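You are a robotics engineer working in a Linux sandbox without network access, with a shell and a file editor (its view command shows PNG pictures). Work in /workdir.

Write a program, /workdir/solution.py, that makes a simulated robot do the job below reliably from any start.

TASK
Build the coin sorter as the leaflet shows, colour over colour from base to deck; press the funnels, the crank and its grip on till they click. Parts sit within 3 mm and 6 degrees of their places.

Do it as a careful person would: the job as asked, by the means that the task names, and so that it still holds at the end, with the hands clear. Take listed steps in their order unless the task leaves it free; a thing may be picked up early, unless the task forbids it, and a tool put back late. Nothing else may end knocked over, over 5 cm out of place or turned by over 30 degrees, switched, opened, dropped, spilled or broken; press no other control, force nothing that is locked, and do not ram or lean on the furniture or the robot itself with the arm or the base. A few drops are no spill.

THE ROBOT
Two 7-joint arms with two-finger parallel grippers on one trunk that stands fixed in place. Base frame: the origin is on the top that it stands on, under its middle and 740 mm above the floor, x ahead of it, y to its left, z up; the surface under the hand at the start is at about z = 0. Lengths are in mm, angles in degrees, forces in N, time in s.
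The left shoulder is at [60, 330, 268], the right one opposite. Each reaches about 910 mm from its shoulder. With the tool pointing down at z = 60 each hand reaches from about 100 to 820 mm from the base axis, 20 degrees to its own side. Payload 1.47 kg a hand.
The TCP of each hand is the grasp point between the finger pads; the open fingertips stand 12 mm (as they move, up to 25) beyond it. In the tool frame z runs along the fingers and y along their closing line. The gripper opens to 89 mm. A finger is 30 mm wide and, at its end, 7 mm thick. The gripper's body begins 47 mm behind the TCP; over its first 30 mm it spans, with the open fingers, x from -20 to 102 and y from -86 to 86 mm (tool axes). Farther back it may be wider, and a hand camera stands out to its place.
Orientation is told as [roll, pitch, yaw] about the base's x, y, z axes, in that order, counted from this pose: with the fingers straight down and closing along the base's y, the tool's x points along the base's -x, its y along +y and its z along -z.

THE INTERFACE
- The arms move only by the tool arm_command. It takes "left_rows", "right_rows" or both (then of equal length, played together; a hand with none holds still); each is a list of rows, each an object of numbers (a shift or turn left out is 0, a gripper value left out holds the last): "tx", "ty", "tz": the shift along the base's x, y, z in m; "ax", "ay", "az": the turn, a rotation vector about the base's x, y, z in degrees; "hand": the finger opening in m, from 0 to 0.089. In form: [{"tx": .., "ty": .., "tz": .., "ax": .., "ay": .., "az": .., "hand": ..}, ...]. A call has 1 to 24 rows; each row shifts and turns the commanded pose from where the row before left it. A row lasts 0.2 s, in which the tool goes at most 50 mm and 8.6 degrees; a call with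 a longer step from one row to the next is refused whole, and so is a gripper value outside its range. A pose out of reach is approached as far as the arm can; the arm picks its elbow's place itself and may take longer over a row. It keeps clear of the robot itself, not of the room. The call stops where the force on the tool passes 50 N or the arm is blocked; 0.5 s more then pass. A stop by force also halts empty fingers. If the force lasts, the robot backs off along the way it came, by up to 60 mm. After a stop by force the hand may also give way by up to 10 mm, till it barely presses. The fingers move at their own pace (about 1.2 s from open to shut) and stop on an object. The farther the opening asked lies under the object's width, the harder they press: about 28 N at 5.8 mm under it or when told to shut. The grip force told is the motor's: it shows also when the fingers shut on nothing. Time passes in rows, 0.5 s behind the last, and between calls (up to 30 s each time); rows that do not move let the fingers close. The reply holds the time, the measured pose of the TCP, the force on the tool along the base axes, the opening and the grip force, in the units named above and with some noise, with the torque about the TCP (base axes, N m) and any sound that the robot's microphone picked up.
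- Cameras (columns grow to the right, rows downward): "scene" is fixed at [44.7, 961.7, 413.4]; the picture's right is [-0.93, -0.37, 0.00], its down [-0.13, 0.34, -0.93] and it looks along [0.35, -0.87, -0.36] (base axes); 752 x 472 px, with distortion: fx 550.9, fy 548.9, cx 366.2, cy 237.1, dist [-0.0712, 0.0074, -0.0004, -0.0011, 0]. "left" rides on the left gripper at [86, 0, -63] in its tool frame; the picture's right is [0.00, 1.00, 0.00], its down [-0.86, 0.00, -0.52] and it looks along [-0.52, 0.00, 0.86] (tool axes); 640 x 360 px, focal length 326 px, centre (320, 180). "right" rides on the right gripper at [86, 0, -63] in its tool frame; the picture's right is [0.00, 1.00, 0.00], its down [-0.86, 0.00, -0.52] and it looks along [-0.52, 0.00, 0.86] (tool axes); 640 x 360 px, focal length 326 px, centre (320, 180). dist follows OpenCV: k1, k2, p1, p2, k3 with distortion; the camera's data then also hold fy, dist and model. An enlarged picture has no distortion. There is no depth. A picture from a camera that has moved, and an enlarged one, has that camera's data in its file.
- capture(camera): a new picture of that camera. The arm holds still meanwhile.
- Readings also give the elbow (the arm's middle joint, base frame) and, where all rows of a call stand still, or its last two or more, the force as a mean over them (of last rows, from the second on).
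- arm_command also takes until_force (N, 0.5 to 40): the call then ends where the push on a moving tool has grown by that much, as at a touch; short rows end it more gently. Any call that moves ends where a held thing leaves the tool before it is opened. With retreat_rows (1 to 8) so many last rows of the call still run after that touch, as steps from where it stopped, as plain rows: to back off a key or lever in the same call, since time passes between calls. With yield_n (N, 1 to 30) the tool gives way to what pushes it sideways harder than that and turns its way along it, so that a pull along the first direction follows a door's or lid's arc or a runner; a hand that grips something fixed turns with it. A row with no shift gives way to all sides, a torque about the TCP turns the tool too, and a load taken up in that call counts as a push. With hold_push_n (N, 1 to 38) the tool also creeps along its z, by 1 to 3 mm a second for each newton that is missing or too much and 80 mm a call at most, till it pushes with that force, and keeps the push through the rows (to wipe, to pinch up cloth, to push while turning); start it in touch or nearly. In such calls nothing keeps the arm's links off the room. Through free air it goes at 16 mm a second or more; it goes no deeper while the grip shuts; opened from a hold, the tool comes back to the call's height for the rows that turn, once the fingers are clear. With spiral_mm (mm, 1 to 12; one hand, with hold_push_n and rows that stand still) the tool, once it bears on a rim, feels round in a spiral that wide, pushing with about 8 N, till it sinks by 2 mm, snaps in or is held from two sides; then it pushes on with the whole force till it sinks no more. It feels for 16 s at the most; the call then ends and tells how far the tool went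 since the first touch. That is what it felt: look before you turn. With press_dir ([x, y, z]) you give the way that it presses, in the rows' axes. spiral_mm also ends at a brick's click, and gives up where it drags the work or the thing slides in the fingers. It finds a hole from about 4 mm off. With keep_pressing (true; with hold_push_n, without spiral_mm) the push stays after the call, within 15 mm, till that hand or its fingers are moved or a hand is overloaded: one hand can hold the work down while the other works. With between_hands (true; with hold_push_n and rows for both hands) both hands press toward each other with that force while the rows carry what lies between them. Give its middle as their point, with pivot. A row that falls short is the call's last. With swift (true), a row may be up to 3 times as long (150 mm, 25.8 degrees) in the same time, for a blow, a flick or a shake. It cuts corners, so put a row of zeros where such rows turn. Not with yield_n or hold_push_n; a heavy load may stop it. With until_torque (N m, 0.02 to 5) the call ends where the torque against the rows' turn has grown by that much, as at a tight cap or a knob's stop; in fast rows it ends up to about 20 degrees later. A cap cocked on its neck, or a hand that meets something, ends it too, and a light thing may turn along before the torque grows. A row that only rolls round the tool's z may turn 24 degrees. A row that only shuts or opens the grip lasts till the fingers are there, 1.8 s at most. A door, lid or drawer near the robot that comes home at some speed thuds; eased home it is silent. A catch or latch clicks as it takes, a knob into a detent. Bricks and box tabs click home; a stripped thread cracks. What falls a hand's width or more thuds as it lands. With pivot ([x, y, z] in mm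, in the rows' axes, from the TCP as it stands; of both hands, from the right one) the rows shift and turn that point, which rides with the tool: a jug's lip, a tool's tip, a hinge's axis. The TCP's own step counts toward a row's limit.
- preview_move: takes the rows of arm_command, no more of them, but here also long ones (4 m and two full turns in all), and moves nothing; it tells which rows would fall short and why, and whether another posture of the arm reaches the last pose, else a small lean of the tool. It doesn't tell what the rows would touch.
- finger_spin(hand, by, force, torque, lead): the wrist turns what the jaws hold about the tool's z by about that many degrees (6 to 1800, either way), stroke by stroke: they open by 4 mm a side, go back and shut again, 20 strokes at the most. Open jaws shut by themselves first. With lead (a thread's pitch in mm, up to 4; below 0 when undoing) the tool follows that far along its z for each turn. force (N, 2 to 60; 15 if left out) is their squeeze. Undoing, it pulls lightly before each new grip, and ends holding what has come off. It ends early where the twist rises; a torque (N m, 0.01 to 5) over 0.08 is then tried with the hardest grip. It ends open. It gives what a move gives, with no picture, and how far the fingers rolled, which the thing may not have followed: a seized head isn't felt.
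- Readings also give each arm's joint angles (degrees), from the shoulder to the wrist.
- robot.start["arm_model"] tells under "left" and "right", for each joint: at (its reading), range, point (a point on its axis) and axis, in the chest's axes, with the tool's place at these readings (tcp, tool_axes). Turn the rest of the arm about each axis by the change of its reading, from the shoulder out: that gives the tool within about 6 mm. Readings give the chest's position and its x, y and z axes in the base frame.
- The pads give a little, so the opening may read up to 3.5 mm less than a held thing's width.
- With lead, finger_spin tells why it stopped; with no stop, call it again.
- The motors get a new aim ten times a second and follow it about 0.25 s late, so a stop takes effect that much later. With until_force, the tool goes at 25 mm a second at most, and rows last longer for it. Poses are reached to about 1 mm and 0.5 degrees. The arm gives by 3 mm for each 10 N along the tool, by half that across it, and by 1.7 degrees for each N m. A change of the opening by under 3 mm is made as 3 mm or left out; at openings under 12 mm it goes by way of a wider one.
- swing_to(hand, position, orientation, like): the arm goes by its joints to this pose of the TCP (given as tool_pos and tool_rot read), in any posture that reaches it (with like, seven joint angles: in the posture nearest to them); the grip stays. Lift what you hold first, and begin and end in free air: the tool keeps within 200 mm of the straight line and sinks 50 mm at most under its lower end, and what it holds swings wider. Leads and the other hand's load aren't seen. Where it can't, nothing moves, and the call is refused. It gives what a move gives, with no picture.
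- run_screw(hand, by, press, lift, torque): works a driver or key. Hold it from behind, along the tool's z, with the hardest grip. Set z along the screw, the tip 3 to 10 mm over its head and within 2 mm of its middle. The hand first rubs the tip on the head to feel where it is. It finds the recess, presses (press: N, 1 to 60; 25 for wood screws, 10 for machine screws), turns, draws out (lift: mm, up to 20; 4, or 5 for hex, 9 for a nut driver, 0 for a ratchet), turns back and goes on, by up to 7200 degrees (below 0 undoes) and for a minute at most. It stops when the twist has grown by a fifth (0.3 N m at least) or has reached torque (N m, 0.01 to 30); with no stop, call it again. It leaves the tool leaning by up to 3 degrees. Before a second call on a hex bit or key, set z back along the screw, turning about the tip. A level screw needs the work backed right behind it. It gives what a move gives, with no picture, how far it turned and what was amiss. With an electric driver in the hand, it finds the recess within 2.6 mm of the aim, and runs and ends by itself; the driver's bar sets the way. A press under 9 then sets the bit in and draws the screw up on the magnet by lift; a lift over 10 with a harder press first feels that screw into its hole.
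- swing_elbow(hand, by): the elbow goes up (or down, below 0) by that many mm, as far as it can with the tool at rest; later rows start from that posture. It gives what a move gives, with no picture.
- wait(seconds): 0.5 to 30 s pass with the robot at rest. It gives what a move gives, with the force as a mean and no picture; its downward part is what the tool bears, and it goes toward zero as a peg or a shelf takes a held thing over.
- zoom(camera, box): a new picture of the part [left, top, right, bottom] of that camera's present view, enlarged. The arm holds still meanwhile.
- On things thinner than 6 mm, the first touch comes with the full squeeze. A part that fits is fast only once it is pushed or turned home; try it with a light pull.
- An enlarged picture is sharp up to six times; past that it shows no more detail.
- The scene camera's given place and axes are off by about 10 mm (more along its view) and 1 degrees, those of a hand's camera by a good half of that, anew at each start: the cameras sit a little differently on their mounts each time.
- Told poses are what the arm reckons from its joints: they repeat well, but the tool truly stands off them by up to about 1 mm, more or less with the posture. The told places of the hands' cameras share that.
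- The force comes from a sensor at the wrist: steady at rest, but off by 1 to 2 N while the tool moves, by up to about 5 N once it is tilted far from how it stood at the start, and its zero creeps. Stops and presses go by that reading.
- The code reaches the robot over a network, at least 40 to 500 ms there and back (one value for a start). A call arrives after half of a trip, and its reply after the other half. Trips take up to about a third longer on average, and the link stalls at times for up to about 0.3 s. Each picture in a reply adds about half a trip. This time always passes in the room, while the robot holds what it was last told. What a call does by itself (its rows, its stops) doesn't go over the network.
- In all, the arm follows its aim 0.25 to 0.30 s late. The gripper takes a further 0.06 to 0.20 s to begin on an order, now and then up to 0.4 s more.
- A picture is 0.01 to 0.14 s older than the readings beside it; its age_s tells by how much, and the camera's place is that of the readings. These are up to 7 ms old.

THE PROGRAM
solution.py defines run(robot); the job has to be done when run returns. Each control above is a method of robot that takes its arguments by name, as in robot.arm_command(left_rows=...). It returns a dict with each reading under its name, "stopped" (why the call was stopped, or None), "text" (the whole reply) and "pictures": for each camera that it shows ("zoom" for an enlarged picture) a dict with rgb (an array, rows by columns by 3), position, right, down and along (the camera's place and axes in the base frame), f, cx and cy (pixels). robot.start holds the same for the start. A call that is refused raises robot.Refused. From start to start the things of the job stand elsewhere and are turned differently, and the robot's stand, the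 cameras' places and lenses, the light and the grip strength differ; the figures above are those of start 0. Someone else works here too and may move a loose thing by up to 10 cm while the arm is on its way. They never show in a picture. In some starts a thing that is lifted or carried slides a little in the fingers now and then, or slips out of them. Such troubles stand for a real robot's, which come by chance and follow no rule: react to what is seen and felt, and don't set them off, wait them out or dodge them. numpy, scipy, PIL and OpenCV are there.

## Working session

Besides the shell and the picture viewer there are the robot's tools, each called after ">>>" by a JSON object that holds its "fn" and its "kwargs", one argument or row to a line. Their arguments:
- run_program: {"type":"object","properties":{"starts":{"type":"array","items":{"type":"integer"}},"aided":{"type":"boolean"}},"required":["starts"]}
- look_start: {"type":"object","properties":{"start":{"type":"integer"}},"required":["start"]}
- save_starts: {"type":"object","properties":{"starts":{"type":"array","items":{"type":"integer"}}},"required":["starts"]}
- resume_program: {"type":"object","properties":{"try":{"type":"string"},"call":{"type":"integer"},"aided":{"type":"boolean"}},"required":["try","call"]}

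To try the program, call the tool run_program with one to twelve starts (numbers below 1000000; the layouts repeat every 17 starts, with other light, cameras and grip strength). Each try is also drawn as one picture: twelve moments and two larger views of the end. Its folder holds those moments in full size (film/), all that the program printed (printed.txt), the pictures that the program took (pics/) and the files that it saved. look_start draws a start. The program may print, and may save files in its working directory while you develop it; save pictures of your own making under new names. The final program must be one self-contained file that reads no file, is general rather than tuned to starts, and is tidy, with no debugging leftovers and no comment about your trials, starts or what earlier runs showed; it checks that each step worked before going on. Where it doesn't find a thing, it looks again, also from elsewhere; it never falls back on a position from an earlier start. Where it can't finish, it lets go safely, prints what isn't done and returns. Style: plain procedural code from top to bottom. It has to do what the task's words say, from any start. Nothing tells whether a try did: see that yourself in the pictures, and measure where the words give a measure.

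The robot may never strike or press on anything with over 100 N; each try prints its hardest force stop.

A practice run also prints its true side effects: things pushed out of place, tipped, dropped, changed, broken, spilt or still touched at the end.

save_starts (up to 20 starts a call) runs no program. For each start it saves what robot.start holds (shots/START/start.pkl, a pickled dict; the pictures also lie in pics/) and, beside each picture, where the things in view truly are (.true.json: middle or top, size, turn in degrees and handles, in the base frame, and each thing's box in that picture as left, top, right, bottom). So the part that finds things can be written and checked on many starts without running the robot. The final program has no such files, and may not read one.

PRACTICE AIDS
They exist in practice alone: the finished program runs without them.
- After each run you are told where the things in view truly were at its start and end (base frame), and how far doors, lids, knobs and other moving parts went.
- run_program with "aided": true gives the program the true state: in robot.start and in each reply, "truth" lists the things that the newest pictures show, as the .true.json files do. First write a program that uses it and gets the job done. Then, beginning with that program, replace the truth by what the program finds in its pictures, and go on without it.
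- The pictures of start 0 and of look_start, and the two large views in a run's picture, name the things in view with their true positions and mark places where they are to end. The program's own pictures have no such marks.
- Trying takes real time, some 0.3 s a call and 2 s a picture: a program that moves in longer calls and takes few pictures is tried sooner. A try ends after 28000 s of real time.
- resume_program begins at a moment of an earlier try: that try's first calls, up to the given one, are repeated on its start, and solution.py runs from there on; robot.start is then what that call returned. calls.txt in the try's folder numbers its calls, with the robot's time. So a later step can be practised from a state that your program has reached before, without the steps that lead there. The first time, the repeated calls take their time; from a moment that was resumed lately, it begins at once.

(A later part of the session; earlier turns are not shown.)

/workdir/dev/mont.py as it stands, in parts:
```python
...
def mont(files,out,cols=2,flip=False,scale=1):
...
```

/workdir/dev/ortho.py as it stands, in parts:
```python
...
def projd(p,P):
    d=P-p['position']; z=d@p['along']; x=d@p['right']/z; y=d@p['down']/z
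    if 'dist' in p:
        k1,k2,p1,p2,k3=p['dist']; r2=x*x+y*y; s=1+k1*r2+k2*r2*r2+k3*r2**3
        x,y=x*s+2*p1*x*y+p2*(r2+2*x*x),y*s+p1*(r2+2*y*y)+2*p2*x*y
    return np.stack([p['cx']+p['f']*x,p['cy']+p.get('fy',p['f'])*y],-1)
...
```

View /tmp/a.png

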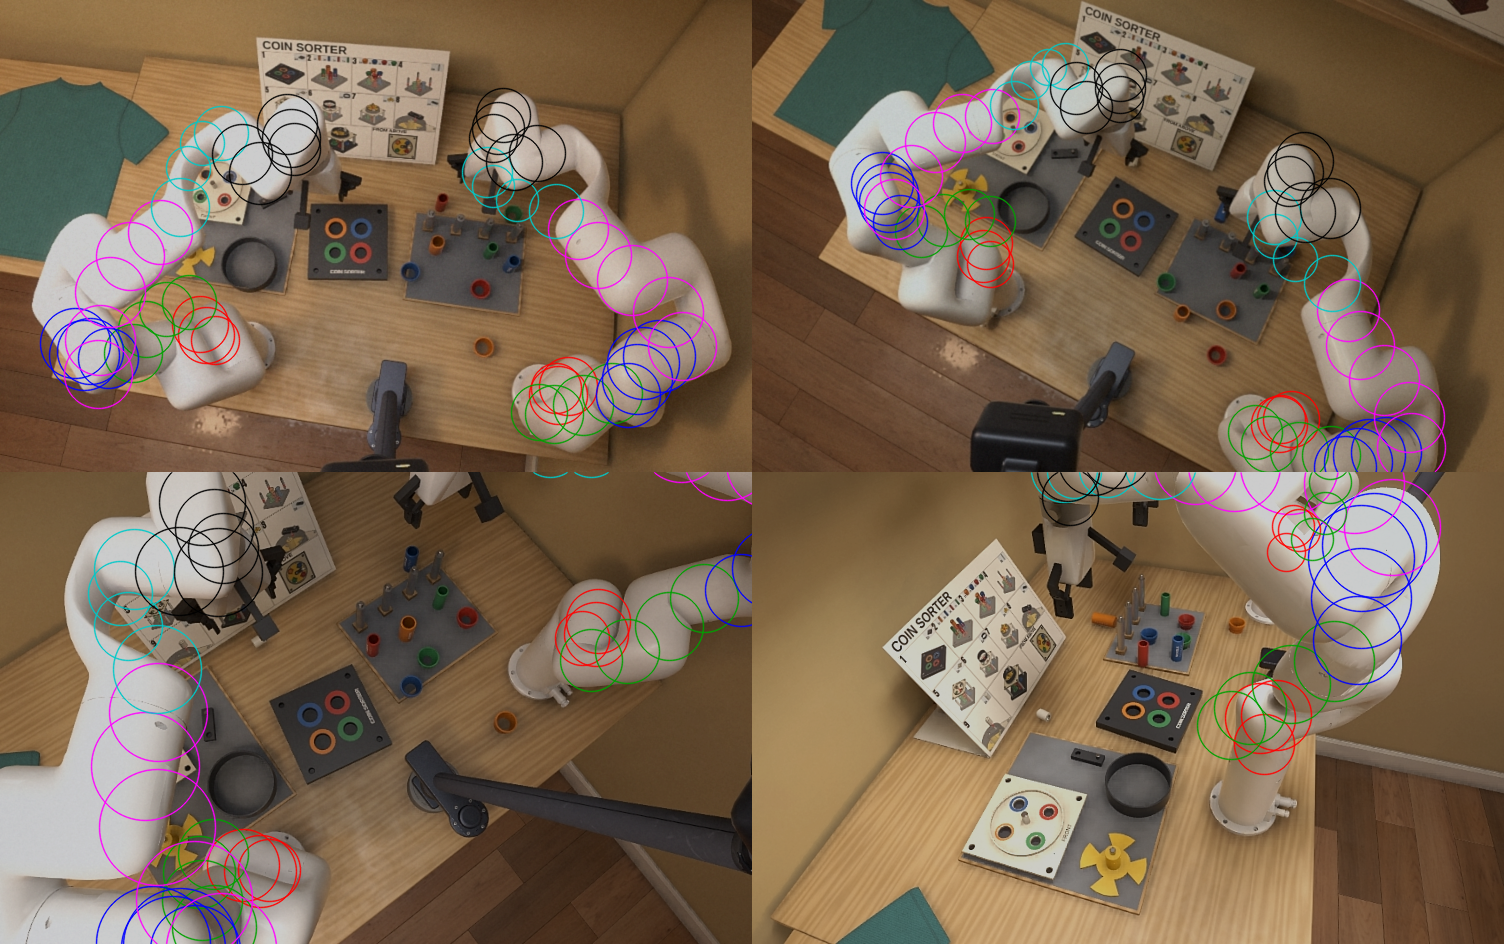

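```bash
mkdir -p /workdir/dev/src; cd /workdir/dev/src
cat > a_shapes.py <<'EOF'
"""Build the coin sorter from its kit, in the order that the leaflet shows.

Lengths are in mm, angles in degrees, forces in N. A pose is a 4 x 4 matrix.
"""
from types import SimpleNamespace as Record

import cv2
import numpy as np
from scipy.optimize import least_squares
from scipy.spatial.transform import Rotation


class Setback(Exception):
    """A step did not work out; the text says why."""


# ---------------------------------------------------------------- poses

UP = np.array([0.0, 0.0, 1.0])


def turn(axis, angle):
    """Poses turned about x, y or z (axis 0, 1 or 2) by one angle or by an array of them."""
    angle = np.radians(np.asarray(angle, float))
    i, j = (axis + 1) % 3, (axis + 2) % 3
    pose = np.tile(np.eye(4), angle.shape + (1, 1))
    pose[..., i, i] = pose[..., j, j] = np.cos(angle)
    pose[..., j, i] = np.sin(angle)
    pose[..., i, j] = -np.sin(angle)
    return pose


def shift(x=0.0, y=0.0, z=0.0):
    pose = np.eye(4)
    pose[:3, 3] = x, y, z
    return pose


def varied(pose, change, pivot=(0, 0, 0)):
    """The pose shifted by change[:3] and turned by change[3:] about a point of its own."""
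    centre = place(pose, np.asarray(pivot, float))
    spin = np.eye(4)
    spin[:3, :3] = Rotation.from_rotvec(change[3:], degrees=True).as_matrix()
    return shift(*(centre + change[:3])) @ spin @ shift(*-centre) @ pose


def place(pose, points):
    """Points of a pose's own frame in the outer frame; a stack of poses gives a stack of them."""
    origin = pose[..., :3, 3] if pose.ndim == 2 else pose[..., None, :3, 3]
    return points @ np.swapaxes(pose[..., :3, :3], -1, -2) + origin


def norm(vectors):
    return np.sqrt((np.asarray(vectors) ** 2).sum(-1))


def unit(vectors):
    return vectors / np.maximum(norm(vectors), 1e-9)[..., None]


def angle_between(a, b):
    return np.degrees(np.arccos(np.clip((a * b).sum(-1), -1, 1)))


def around(radius, angles):
    angles = np.radians(np.asarray(angles, float))
    return np.stack([radius * np.cos(angles), radius * np.sin(angles)], -1)


inverse = np.linalg.inv
FINGERS_DOWN = turn(1, 180)


# ---------------------------------------------------------------- solids and the kit

def lathe(profile, at=(0, 0)):
    """A solid made by turning a closed (radius, height) outline about an upright axis."""
    profile = np.array(profile, float)
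    low = np.r_[np.subtract(at, profile[:, 0].max()), profile[:, 1].min()]
    high = np.r_[np.add(at, profile[:, 0].max()), profile[:, 1].max()]
    return Record(outline=profile, axis=np.array(at, float), low=low, high=high)


def slab(outline, bottom, top):
    """A solid made by raising a closed (x, y) outline."""
    outline = np.array(outline, float)
    return Record(outline=outline, axis=None, low=np.r_[outline.min(0), bottom], high=np.r_[outline.max(0), top])


def block(x0, x1, y0, y1, bottom, top):
    return slab([(x0, y0), (x1, y0), (x1, y1), (x0, y1)], bottom, top)


def thing(name, solids, pose=None, **more):
    low = np.min([s.low for s in solids], 0)
    high = np.max([s.high for s in solids], 0)
    return Record(name=name, solids=solids, pose=pose, low=low, high=high, middle=(low + high) / 2, **more)


def outline_distance(outline, points, closed_on_axis):
    """Signed distance of plane points from a closed outline."""
    x, y = points[:, 0], points[:, 1]
    nearest = np.full(len(points), np.inf)
    inside = np.zeros(len(points), bool)
    for (ax, ay), (bx, by) in zip(outline, np.roll(outline, -1, 0)):
        if closed_on_axis and ax == bx == 0:
            continue
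        dx, dy = bx - ax, by - ay
        t = np.clip(((x - ax) * dx + (y - ay) * dy) / (dx * dx + dy * dy), 0, 1)
        nearest = np.minimum(nearest, (x - ax - t * dx) ** 2 + (y - ay - t * dy) ** 2)
        if dy:
            inside ^= ((ay > y) != (by > y)) & (x < ax + (y - ay) * dx / dy)
    return np.sqrt(nearest) * np.where(inside, -1, 1)


def distance(things, points, limit):
    """Signed distance of points from the nearest of the things, told up to the limit (one for each point)."""
    flat = points.reshape(-1, 3)
    best = np.broadcast_to(limit, points.shape[:-1]).astype(float).ravel()
    if not len(flat):
        return best.reshape(points.shape[:-1])
    low, high = flat.min(0) - best.max(), flat.max(0) + best.max()
    for item in things:
        centre = place(item.pose, item.middle)
        half = np.abs(item.pose[:3, :3]) @ (item.high - item.middle)
        if (centre + half < low).any() or (centre - half > high).any():
            continue
        own = (flat - item.pose[:3, 3]) @ item.pose[:3, :3]
        for solid in item.solids:
            gap = np.maximum(solid.low - own, own - solid.high)
            near = np.flatnonzero(np.maximum(np.maximum(gap[:, 0], gap[:, 1]), gap[:, 2]) < best)
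            if not len(near):
                continue
            if solid.axis is None:
                side, cap = outline_distance(solid.outline, own[near, :2], False), gap[near, 2]
                found = np.hypot(np.maximum(side, 0), np.maximum(cap, 0)) + np.minimum(np.maximum(side, cap), 0)
            else:
                found = outline_distance(solid.outline, np.c_[norm(own[near, :2] - solid.axis), own[near, 2]], True)
            best[near] = np.minimum(best[near], found)
    return best.reshape(points.shape[:-1])


def surface(solids, spacing):
    """Points spread over the faces of the solids."""
    points = []
    for solid in solids:
        for a, b in zip(solid.outline, np.roll(solid.outline, -1, 0)):
            for u, v in np.linspace(a, b, int(norm(b - a) / spacing) + 1, endpoint=False):
                if solid.axis is None:
                    points += [(u, v, solid.low[2]), (u, v, solid.high[2])]
                else:
                    count = 4 * int(np.pi * u / spacing / 2 + 1) if u else 1
                    points += [(*xy, v) for xy in solid.axis + around(u, np.arange(count) * 360 / count)]
    return np.array(points)


# The sorter's frame: x to its right and y to its back, as the leaflet's view from above has them.
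SOCKETS = {'green': (-30, -30), 'red': (30, -30), 'blue': (30, 30), 'orange': (-30, 30)}
TUBE_RADIUS = {'green': 12.45, 'red': 13.03, 'blue': 14.1, 'orange': 15.63}
CORNERS = [(-73, -73), (73, -73), (73, 73), (-73, 73)]
TRAY_TOP = 8.0
CRANK_ARM = 44.0


def part(kind, colour, solids, marks=(), period=0, two_ended=False):
    """A part of the kit, with its origin under its axis.

    marks are circles (x, y, z, radius) that show on it; period is the turn about its axis
    after which it looks the same (0 where it is round).
    """
    name = f'{colour} {kind}' if kind in ('tube', 'funnel') else kind
    return thing(name, solids, kind=kind, colour=colour, marks=marks, period=period, two_ended=two_ended,
                 skin=surface(solids, 9.0), step=None)


def make_kit():
    """All parts, in the order of the leaflet."""
    rings = [(x, y, 21, r) for c, (x, y) in SOCKETS.items() for r in (25, TUBE_RADIUS[c] + 1.5)]
    kit = [part('base', 'dark', [block(-92, 92, -92, 92, 0, 21)],
                rings + [(x, y, 21, 6.3) for x, y in CORNERS], period=360)]
    for colour, r in TUBE_RADIUS.items():
        profile = [(r - 3.1, 0), (r - 0.6, 0), (r, 0.8), (r, 63.2), (r - 0.6, 64), (r - 3.1, 64)]
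        kit.append(part('tube', colour, [lathe(profile)], two_ended=True))
    for colour, r in TUBE_RADIUS.items():
        profile = [(r + 1.2, 0), (r + 3.2, 0), (r + 3.2, 9), (22, 18), (22, 26), (19.4, 26), (r - 3.3, 9),
                   (r + 0.3, 8)]
        kit.append(part('funnel', colour, [lathe(profile)]))
    for _ in CORNERS:
        profile = [(0, 0), (4, 0), (5, 1), (5, 12), (9, 12), (9, 98), (5, 98), (5, 109), (4, 110), (0, 110)]
        kit.append(part('pillar', 'steel', [lathe(profile)], two_ended=True))
    lip = lathe([(64.5, 6), (66.5, 6), (66.5, 12), (64.5, 12)])
    post = lathe([(0, 6), (6, 6), (6, 32.4), (4.4, 34), (0, 34)])
    marks = [(x, y, 6, 17) for x, y in SOCKETS.values()] + [(x, y, 5.3, 5.5) for x, y in CORNERS]
    kit.append(part('deck', 'cream', [block(-85, 85, -85, 85, 0, 6), lip, post], marks, period=360))
    profile = [(59.7, 0), (62.2, 0), (63, 0.8), (63, 35.2), (62.2, 36), (59.7, 36)]
    kit.append(part('hopper ring', 'dark', [lathe(profile)], two_ended=True))
    blade = [(57, -25.3), (57, -12.6), (57, 0), (57, 12.6), (57, 25.3), (29, 20), (29, 36.7), (29, 53.3), (29, 70)]
    star = [around(r, a + quarter) for quarter in (0, 90, 180, 270) for r, a in blade]
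    hub = lathe([(0, 4), (13, 4), (13, 44), (5, 44), (5, 54), (4, 55), (0, 55)])
    kit.append(part('star wheel', 'yellow', [slab(star, 0, 4), hub], period=90))
    pin = lathe([(0, 12), (4, 12), (4, 21), (3.2, 22), (0, 22)], at=(CRANK_ARM, 0))
    kit.append(part('crank', 'dark', [block(-11, 54, -11, 11, 0, 12), pin], [(0, 0, 12, 6.4), (0, 0, 0, 6.4)],
                    period=360))
    profile = [(5.3, 0), (11, 0), (11, 26), (8, 30), (0, 30), (0, 11), (4.2, 11), (4.2, 1)]
    kit.append(part('grip', 'cream', [lathe(profile)]))
    return kit


EOF
cat > b_arm.py <<'EOF'
# ---------------------------------------------------------------- the arms

HANDS = ('right', 'left')
UPPER_ARM, FOREARM, WRIST = np.array([(52.5, 0, 293), (-77.5, 0, 342.5), (-76, 0, 247)])
# Balls (link, x, y, z, radius) that cover the right arm; the left one is its mirror image.
LINK_BALLS = np.array([
    (0, 0, 0, -70, 50), (0, 0, 0, 0, 54), (1, 0, 45, 0, 52), (1, 0, 82, 0, 50), (1, 0, 78, 60, 48),
    (1, 0, 40, 115, 50), (1, 0, 0, 165, 48), (2, -52, 0, -80, 48), (2, -25, 0, -35, 50), (2, 0, 5, 0, 50),
    (3, 0, -35, 0, 50), (3, 0, -76, 0, 48), (3, -45, -62, 35, 48), (3, -72, -25, 85, 48), (3, -77, 0, 135, 46),
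    (3, -77, 0, 185, 44), (4, 0, -10, -115, 42), (4, 0, -52, -70, 32), (4, 0, -72, -30, 30), (4, 0, -62, 0, 38),
    (5, 0, -10, 0, 44), (5, 0, 28, 0, 44), (5, -76, 0, -10, 46), (5, -76, 0, 35, 44), (5, -76, 0, 75, 42)], float)
# Balls (x, y, z, radius) in the tool frame: the gripper's body, the box on its back and the camera.
PALM_BALLS = np.array([
    (0, -28, -70, 25), (0, 0, -70, 25), (0, 28, -70, 25), (0, -20, -105, 35), (0, 20, -105, 35),
    (0, -16, -138, 38), (0, 16, -138, 38), (0, -48, -165, 14), (0, 48, -165, 14), (-38, 0, -96, 25),
    (-38, 0, -118, 25), (58, 0, -108, 14), (89, 0, -84, 23)], float)
OPEN = 88.0
ROOMY = 30.0


def fingertip(opening):
    """How far the fingertips stand beyond the TCP; they swing on links."""
    return np.sqrt(55 ** 2 - (opening / 2 - 9) ** 2) - 30


def finger_solids(opening):
    tip, y = fingertip(opening), opening / 2
    pieces = [(15, 0, 7, tip - 10, tip), (15, 0, 14, tip - 34, tip - 10), (12, -1, 19, tip - 52, tip - 34),
              (9, 4, 40, tip - 75, tip - 52)]
    return [block(-half, half, *sorted((side * (y + inner), side * (y + outer))), z0, z1)
            for half, inner, outer, z0, z1 in pieces for side in (-1, 1)]


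def gripper_balls(opening):
    """Balls in the tool frame that cover the gripper at this opening; the fingers are set with points."""
    tip, balls = fingertip(opening), []
    for side in (-1, 1):
        for out, back in ((0, 0), (7, 0), (0, 9), (14, 10), (0, 20), (14, 20), (0, 33), (14, 33)):
            balls += [(x, side * (opening / 2 + out), tip - back, 0) for x in np.linspace(-15, 15, 7)]
        balls += [(0, side * (opening / 2 + out), tip - back, 12) for out, back in ((8, 44), (22, 58), (35, 72))]
    return np.vstack([PALM_BALLS, balls])


def make_room():
    """What stands fixed, apart from the bench: the robot's feet and mast, and the room that the arms must keep to."""
    foot = lathe([(0, 0), (64, 0), (64, 11), (47, 12), (47, 200), (0, 200)])
    leads = block(-95, -40, -25, 25, 0, 70)
    stand = [lathe([(0, 0), (52, 0), (52, 85), (0, 85)]), block(-95, 75, -28, 28, 60, 115)]
    mast = lathe([(0, 0), (28, 0), (28, 1100), (0, 1100)])
    bounds = [block(-900, 1500, -1500, -485, -50, 1500), block(725, 1500, -1500, 1500, -50, 1500)]
    return [thing('foot', [foot, leads], shift(60, -330, 0)), thing('foot', [foot, leads], shift(60, 330, 0)),
            thing('stand', stand, np.eye(4)), thing('mast', [mast], shift(0, 0, 100) @ turn(1, -16)),
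            thing('bounds', bounds, np.eye(4))]


def make_arm(start, name):
    model = start['arm_model'][name]
    side = np.sign(model['axis'][0][2])
    return Record(name=name, shoulder=np.add(start['chest position'], model['point'][1]),
                  signs=np.array([side, 1, side, 1, side, 1, side]), limits=np.array(model['range']),
                  balls=LINK_BALLS * [1, 1, side, 1, 1], mount=np.eye(4), calibrated=False,
                  load=None, grasp=None, aim=None)


def link_poses(arm, joints):
    """The poses of the six links and of the tool, for one posture or a stack of them."""
    angles = np.asarray(joints, float) * arm.signs
    offsets = {0: arm.shoulder, 3: UPPER_ARM, 4: FOREARM, 6: WRIST}
    poses, pose = [], np.eye(4)
    for i in range(7):
        pose = pose @ shift(*offsets.get(i, (0, 0, 0))) @ turn(1 if i % 2 else 2, angles[..., i])
        poses.append(pose)
    poses[2] = poses[2] @ shift(*UPPER_ARM)
    poses[6] = poses[6] @ turn(2, 180)
    return poses


def postures(arm, tool, margin=7.0):
    """All postures that give this pose of the tool, found by going through the last joint's range."""
    def bearing(v, i, j):
        return np.degrees(np.arctan2(v[..., i], v[..., j]))

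    last = np.arange(-174.0, 175.0, 3.0)
    wrist = tool @ turn(2, 180 - last) @ shift(*-WRIST)
    reach = wrist[:, :3, 3] - arm.shoulder
    upper, fore = norm(UPPER_ARM), norm(FOREARM)
    found = []
    with np.errstate(invalid='ignore'):
        bend = np.degrees(np.arccos((norm(reach) ** 2 - upper ** 2 - fore ** 2) / (2 * upper * fore)))
        elbow = bend + bearing(UPPER_ARM, 0, 2) - bearing(FOREARM, 0, 2)
        in_forearm = turn(1, -elbow)[:, :3, :3] @ UPPER_ARM + FOREARM
        in_wrist = np.einsum('nij,ni->nj', wrist[:, :3, :3], reach)
        spread = np.degrees(np.arccos(in_forearm[:, 2] / np.hypot(in_wrist[:, 0], in_wrist[:, 2])))
        for pitch in (spread - bearing(in_wrist, 0, 2), -spread - bearing(in_wrist, 0, 2)):
            pitched = np.einsum('nij,nj->ni', turn(1, pitch)[:, :3, :3], in_wrist)
            roll = bearing(in_forearm, 1, 0) - bearing(pitched, 1, 0)
            rest = wrist @ turn(1, -pitch) @ turn(2, -roll) @ turn(1, -elbow)
            for k in (1, -1):
                first = bearing(k * rest[:, :, 2], 1, 0)
                third = np.degrees(np.arctan2(k * rest[:, 2, 1], -k * rest[:, 2, 0]))
                found.append(np.c_[first, k * np.degrees(np.arccos(rest[:, 2, 2])), third, elbow, roll, pitch, last])
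    joints = (np.concatenate(found) * arm.signs + 180) % 360 - 180
    return joints[((joints > arm.limits[:, 0] + margin) & (joints < arm.limits[:, 1] - margin)).all(1)]


def arm_balls(arm, joints):
    """Centres (posture, ball, xyz) and radii of the balls of the links and the palm, and the tool's poses."""
    poses = link_poses(arm, np.atleast_2d(joints))
    centres = [place(poses[i], arm.balls[arm.balls[:, 0] == i, 1:4]) for i in range(6)]
    centres.append(place(poses[6], PALM_BALLS[:, :3]))
    return np.concatenate(centres, 1), np.r_[arm.balls[:, 4], PALM_BALLS[:, 3]], poses[6]


def obstacles(job, without=()):
    """Everything whose place is known, except what the hands carry."""
    skip = [id(item) for item in without] + [id(arm.load) for arm in job.arms.values()]
    return [item for item in job.room + job.kit if item.pose is not None and id(item) not in skip]


def room_for(things, centres, radii, limit=ROOMY):
    """The least gap between each set of balls and the things or the bench."""
    gaps = np.minimum(distance(things, centres, radii + limit), centres[..., 2]) - radii
    return gaps.min(-1)


def arm_room(job, arm, joints):
    """For each posture, the least gap around the arm's links: to the room, the other arm and itself."""
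    centres, radii, _ = arm_balls(arm, joints)
    link = np.r_[arm.balls[:, 0], np.full(len(PALM_BALLS), 6)]
    moving = (link >= 2) & (link <= 5)
    gap = room_for(obstacles(job), centres[:, moving], radii[moving])
    other = other_arm(job, arm)
    others, other_radii, tool = arm_balls(other, joints_of(job, other))
    others = np.concatenate([others, place(tool, np.array([(0, -30, -10), (0, 30, -10)]))], 1)
    other_radii = np.r_[other_radii, 40, 40]
    pairs = [(link >= 2, others, other_radii + 15), (link >= 4, centres[:, link <= 2], radii[link <= 2]),
             (link == 6, centres[:, (link == 3) | (link == 4)], radii[(link == 3) | (link == 4)] - 10)]
    for own, fixed, fixed_radii in pairs:
        apart = norm(centres[:, own, None] - fixed[:, None]) - radii[own, None] - fixed_radii
        gap = np.minimum(gap, apart.min((1, 2)))
    return gap


def hand_balls(job, arm):
    """The gripper as it is now, with what it carries."""
    balls = gripper_balls(opening_of(job, arm))
    if arm.load is None:
        return balls
    skin = place(arm.grasp, arm.load.skin)
    return np.vstack([balls, np.c_[skin, np.zeros(len(skin))]])


def posture_cost(job, arm, joints):
    """Low for an upright elbow, a wrist that is not folded back, and joints clear of their ends and near at hand."""
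    slack = np.minimum(joints - arm.limits[:, 0], arm.limits[:, 1] - joints)
    elbow_height = link_poses(arm, joints)[2][:, 2, 3]
    travel = np.abs(joints - joints_of(job, arm)) @ [1, 1, 1, 1, 1, 1, 0.25]
    return (np.maximum(25 - slack, 0).sum(1) + np.maximum(520 - elbow_height, 0) / 5 + travel / 12
            + np.maximum(np.abs(joints[:, [0, 2, 4]]) - 90, 0).sum(1) / 3 + np.maximum(15 - joints[:, 5], 0) / 3)


def best_posture(job, arm, tools):
    """The best way to stand at the first of some poses so that the arm can go on through the others.

    Gives (cost, joints), or None.
    """
    first = postures(arm, tools[0])
    if not len(first):
        return None
    gap, current, drift = arm_room(job, arm, first), first, 0
    for tool in tools[1:]:
        options = postures(arm, tool)
        if not len(options):
            return None
        apart = norm(current[:, None] - options[None])
        current, drift = options[apart.argmin(1)], drift + apart.min(1)
        gap = np.minimum(gap, arm_room(job, arm, current))
    cost = (posture_cost(job, arm, first) + posture_cost(job, arm, current)) / 2 + (ROOMY - gap) * 1.5 + drift / 10
    cost[(gap < 6) | (drift > 45 * (len(tools) - 1))] = np.inf
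    for refused in job.refused:
        cost[np.abs(first - refused).max(1) < 12] = np.inf
    best = cost.argmin()
    return (cost[best], first[best]) if np.isfinite(cost[best]) else None


# ---------------------------------------------------------------- talking to the robot

def order(job, control, **arguments):
    """Call the robot and keep its readings and the sounds that it heard."""
    reply = getattr(job.robot, control)(**arguments)
    job.readings.update({key: value for key, value in reply.items() if key.startswith(HANDS)})
    job.sounds += ' ' + str(reply.get('heard', ''))
    for arm in job.arms.values():
        if arm.load is not None:
            arm.load.pose = tool_of(job, arm) @ arm.grasp
    return reply


def other_arm(job, arm):
    return next(other for other in job.arms.values() if other is not arm)


def joints_of(job, arm):
    return np.array(job.readings[arm.name + '_joint angles'], float)


def opening_of(job, arm):
    return float(job.readings[arm.name + '_grip_width'])


def force_of(job, arm):
    return np.array(job.readings[arm.name + '_contact_force'], float)


def tool_of(job, arm):
    roll, pitch, yaw = job.readings[arm.name + '_tool_rot']
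    return shift(*job.readings[arm.name + '_tool_pos']) @ turn(2, yaw) @ turn(1, pitch) @ turn(0, roll) @ FINGERS_DOWN


def rows_between(start, goal, stride):
    step = goal[:3, 3] - start[:3, 3]
    spin = Rotation.from_matrix(goal[:3, :3] @ start[:3, :3].T).as_rotvec(degrees=True)
    count = int(min(24, max(norm(step) / stride, norm(spin) / 4) + 1))
    values = np.r_[step / 1000, spin] / count
    return [dict(zip(('tx', 'ty', 'tz', 'ax', 'ay', 'az'), values.tolist()))] * count


def move(job, arm, goal, stride=20.0, **options):
    """Take the tool straight to a pose. Tells whether it went all the way without being stopped."""
    start = arm.aim
    reply = order(job, 'arm_command', **{arm.name + '_rows': rows_between(start, goal, stride)}, **options)
    tool = tool_of(job, arm)
    if not reply['stopped'] and 'short' not in reply['text']:
        arm.aim = goal
        return True
    arm.aim = tool
    if "row's line" in reply['text']:
        line = unit(goal[:3, 3] - start[:3, 3])
        arm.aim = shift(*(line * (line @ (tool - start)[:3, 3]))) @ start
    return False


def set_fingers(job, arm, opening):
    order(job, 'arm_command', **{arm.name + '_rows': [{'hand': float(np.clip(opening, 0, OPEN)) / 1000}]})


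def swing_room(job, arm, balls, postures_on_way):
    tools = link_poses(arm, postures_on_way)[6]
    gaps = room_for(obstacles(job), place(tools, balls[:, :3]), balls[:, 3])
    return np.minimum(gaps, arm_room(job, arm, postures_on_way) + 10), tools


def plan_swings(job, arm, goal):
    """Postures by way of which the arm gets to the goal, in clear swings of its joints; or None."""
    start, balls = joints_of(job, arm), hand_balls(job, arm)
    end_gaps, end_tools = swing_room(job, arm, balls, np.array([start, goal]))
    margin = min(20.0, end_gaps.min() - 2)
    lean = angle_between(end_tools[:, :3, 2], -UP).max() + 30

    def clear(a, b):
        way = np.linspace(a, b, int(np.abs(b - a).max() / 4) + 3)
        tools = link_poses(arm, way)[6]
        path = tools[:, :3, 3]
        if (norm(path - np.linspace(path[0], path[-1], len(path))).max() > 150
                or path[:, 2].min() < min(path[0, 2], path[-1, 2]) - 35
                or angle_between(tools[:, :3, 2], -UP).max() > lean):
            return False
        return all(swing_room(job, arm, balls, way[k::3])[0].min() >= margin for k in range(3))

    def straightened(path):
        if len(path) == 1:
            return []
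        k = next(k for k in range(len(path) - 1, 0, -1) if k == 1 or clear(path[0], path[k]))
        return [path[k]] + straightened(path[k:])

    if clear(start, goal):
        return [goal]
    # Two trees of clear swings, first straight up from either end, then at random, until they meet.
    trees = [[[start]], [[goal]]]
    rises = [(side, height) for height in (50, 100, 170) for side in (0, 1)]
    for attempt in range(400):
        side = attempt % 2
        if attempt < len(rises):
            options = postures(arm, shift(z=rises[attempt][1]) @ end_tools[side])
            if not len(options):
                continue
            target = options[norm(options - trees[side][0][0]).argmin()]
        else:
            target = start + (goal - start) * job.dice.random() + job.dice.normal(0, 10 + attempt / 8, 7)
            target = np.clip(target, arm.limits[:, 0] + 8, arm.limits[:, 1] - 8)
        branch = min(trees[side], key=lambda path: norm(path[-1] - target))
        target = branch[-1] + (target - branch[-1]) * min(1, 60 / max(norm((target - branch[-1])[:6]), 1))
        if not clear(branch[-1], target):
            continue
        trees[side].append(branch + [target])
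        for facing in sorted(trees[1 - side], key=lambda path: norm(path[-1] - target))[:4]:
            if clear(target, facing[-1]):
                path = branch + [target] + facing[::-1]
                return straightened(path[::-1] if side else path)
    return None


def travel(job, arm, goal):
    """Bring the arm to a posture through free air."""
    swings = plan_swings(job, arm, goal)
    if swings is None:
        job.refused.append(goal)
        raise Setback(f'the {arm.name} arm has no clear way')
    for joints in swings:
        tool = link_poses(arm, joints)[6]
        angles = Rotation.from_matrix((tool @ FINGERS_DOWN)[:3, :3]).as_euler('xyz', degrees=True)
        try:
            reply = order(job, 'swing_to', hand=arm.name, position=tool[:3, 3].tolist(),
                          orientation=angles.tolist(), like=joints.tolist())
        except job.robot.Refused:
            job.refused.append(goal)
            raise Setback(f'the {arm.name} arm refused the way')
        arm.aim = tool
        if reply['stopped']:
            arm.aim = tool_of(job, arm)
            job.refused.append(goal)
            raise Setback(f'the {arm.name} arm was stopped on its way')


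EOF
cd ..; cat > ovl.py <<'EOF'
import pickle, numpy as np, cv2, sys
exec(open('src/a_shapes.py').read()+open('src/b_arm.py').read())
from ortho import projd; from mont import mont
out=[]
for s in(2,6,3,7):
    st=pickle.load(open(f'../shots/{s}/start.pkl','rb')); p=st['pictures']['scene']; im=(p['rgb']*.8).astype(np.uint8)
    for h in HANDS:
        arm=make_arm(st,h); C,r,T=arm_balls(arm,st[h+'_joint angles'])
        q=postures(arm,T[0]); print(T[0,:3,3],st[h+'_tool_pos'],len(q),abs(link_poses(arm,q)[6]-T).max())
        for X,r in zip(C[0],r):
            u=projd(p,X); d=(X-p['position'])@p['along']
            cv2.circle(im,(int(u[0]),int(u[1])),int(r*p['f']/d),(0,120,255),1,cv2.LINE_AA)
    for t in make_room()[:4]:
        for u in projd(p,place(t.pose,surface(t.solids,14))): cv2.circle(im,(int(u[0]),int(u[1])),1,(255,0,0),-1)
    out.append(im)
mont(out,'/tmp/a.png',2)
EOF
python3 ovl.py
```

```text
[ 444.7188791  -130.34897097  258.05710413] [444.2, -130.3, 257.8] 89 5.684341886080801e-13
[343.29296641 188.8670294  336.07537458] [343.0, 189.0, 336.2] 134 4.547473508864641e-13
[ 374.73256215 -114.81824354  328.14681105] [375.1, -114.7, 328.1] 98 4.689582056016661e-13
[410.93663892 214.04432045 255.22077386] [410.7, 213.9, 255.2] 120 4.263256414560601e-13
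[ 331.14713689 -208.93230188  353.40162492] [331.3, -208.8, 353.5] 132 5.684341886080801e-13
[370.98832147 125.43772525 329.2992851 ] [370.6, 125.1, 329.6] 103 5.684341886080801e-13Traceback (most recent call last):
  File "/workdir/dev/ovl.py", line 14, in <module>
    for u in projd(p,place(t.pose,surface(t.solids,14))): cv2.circle(im,(int(u[0]),int(u[1])),1,(255,0,0),-1)
                                                          ~~~~~~~~~~^^^^^^^^^^^^^^^^^^^^^^^^^^^^^^^^^^^^^^^^^
cv2.error: OpenCV(4.12.0) :-1: error: (-5:Bad argument) in function 'circle'
> Overload resolution failed:
>  - Can't parse 'center'. Sequence item with index 0 has a wrong type
>  - Can't parse 'center'. Sequence item with index 0 has a wrong type
```

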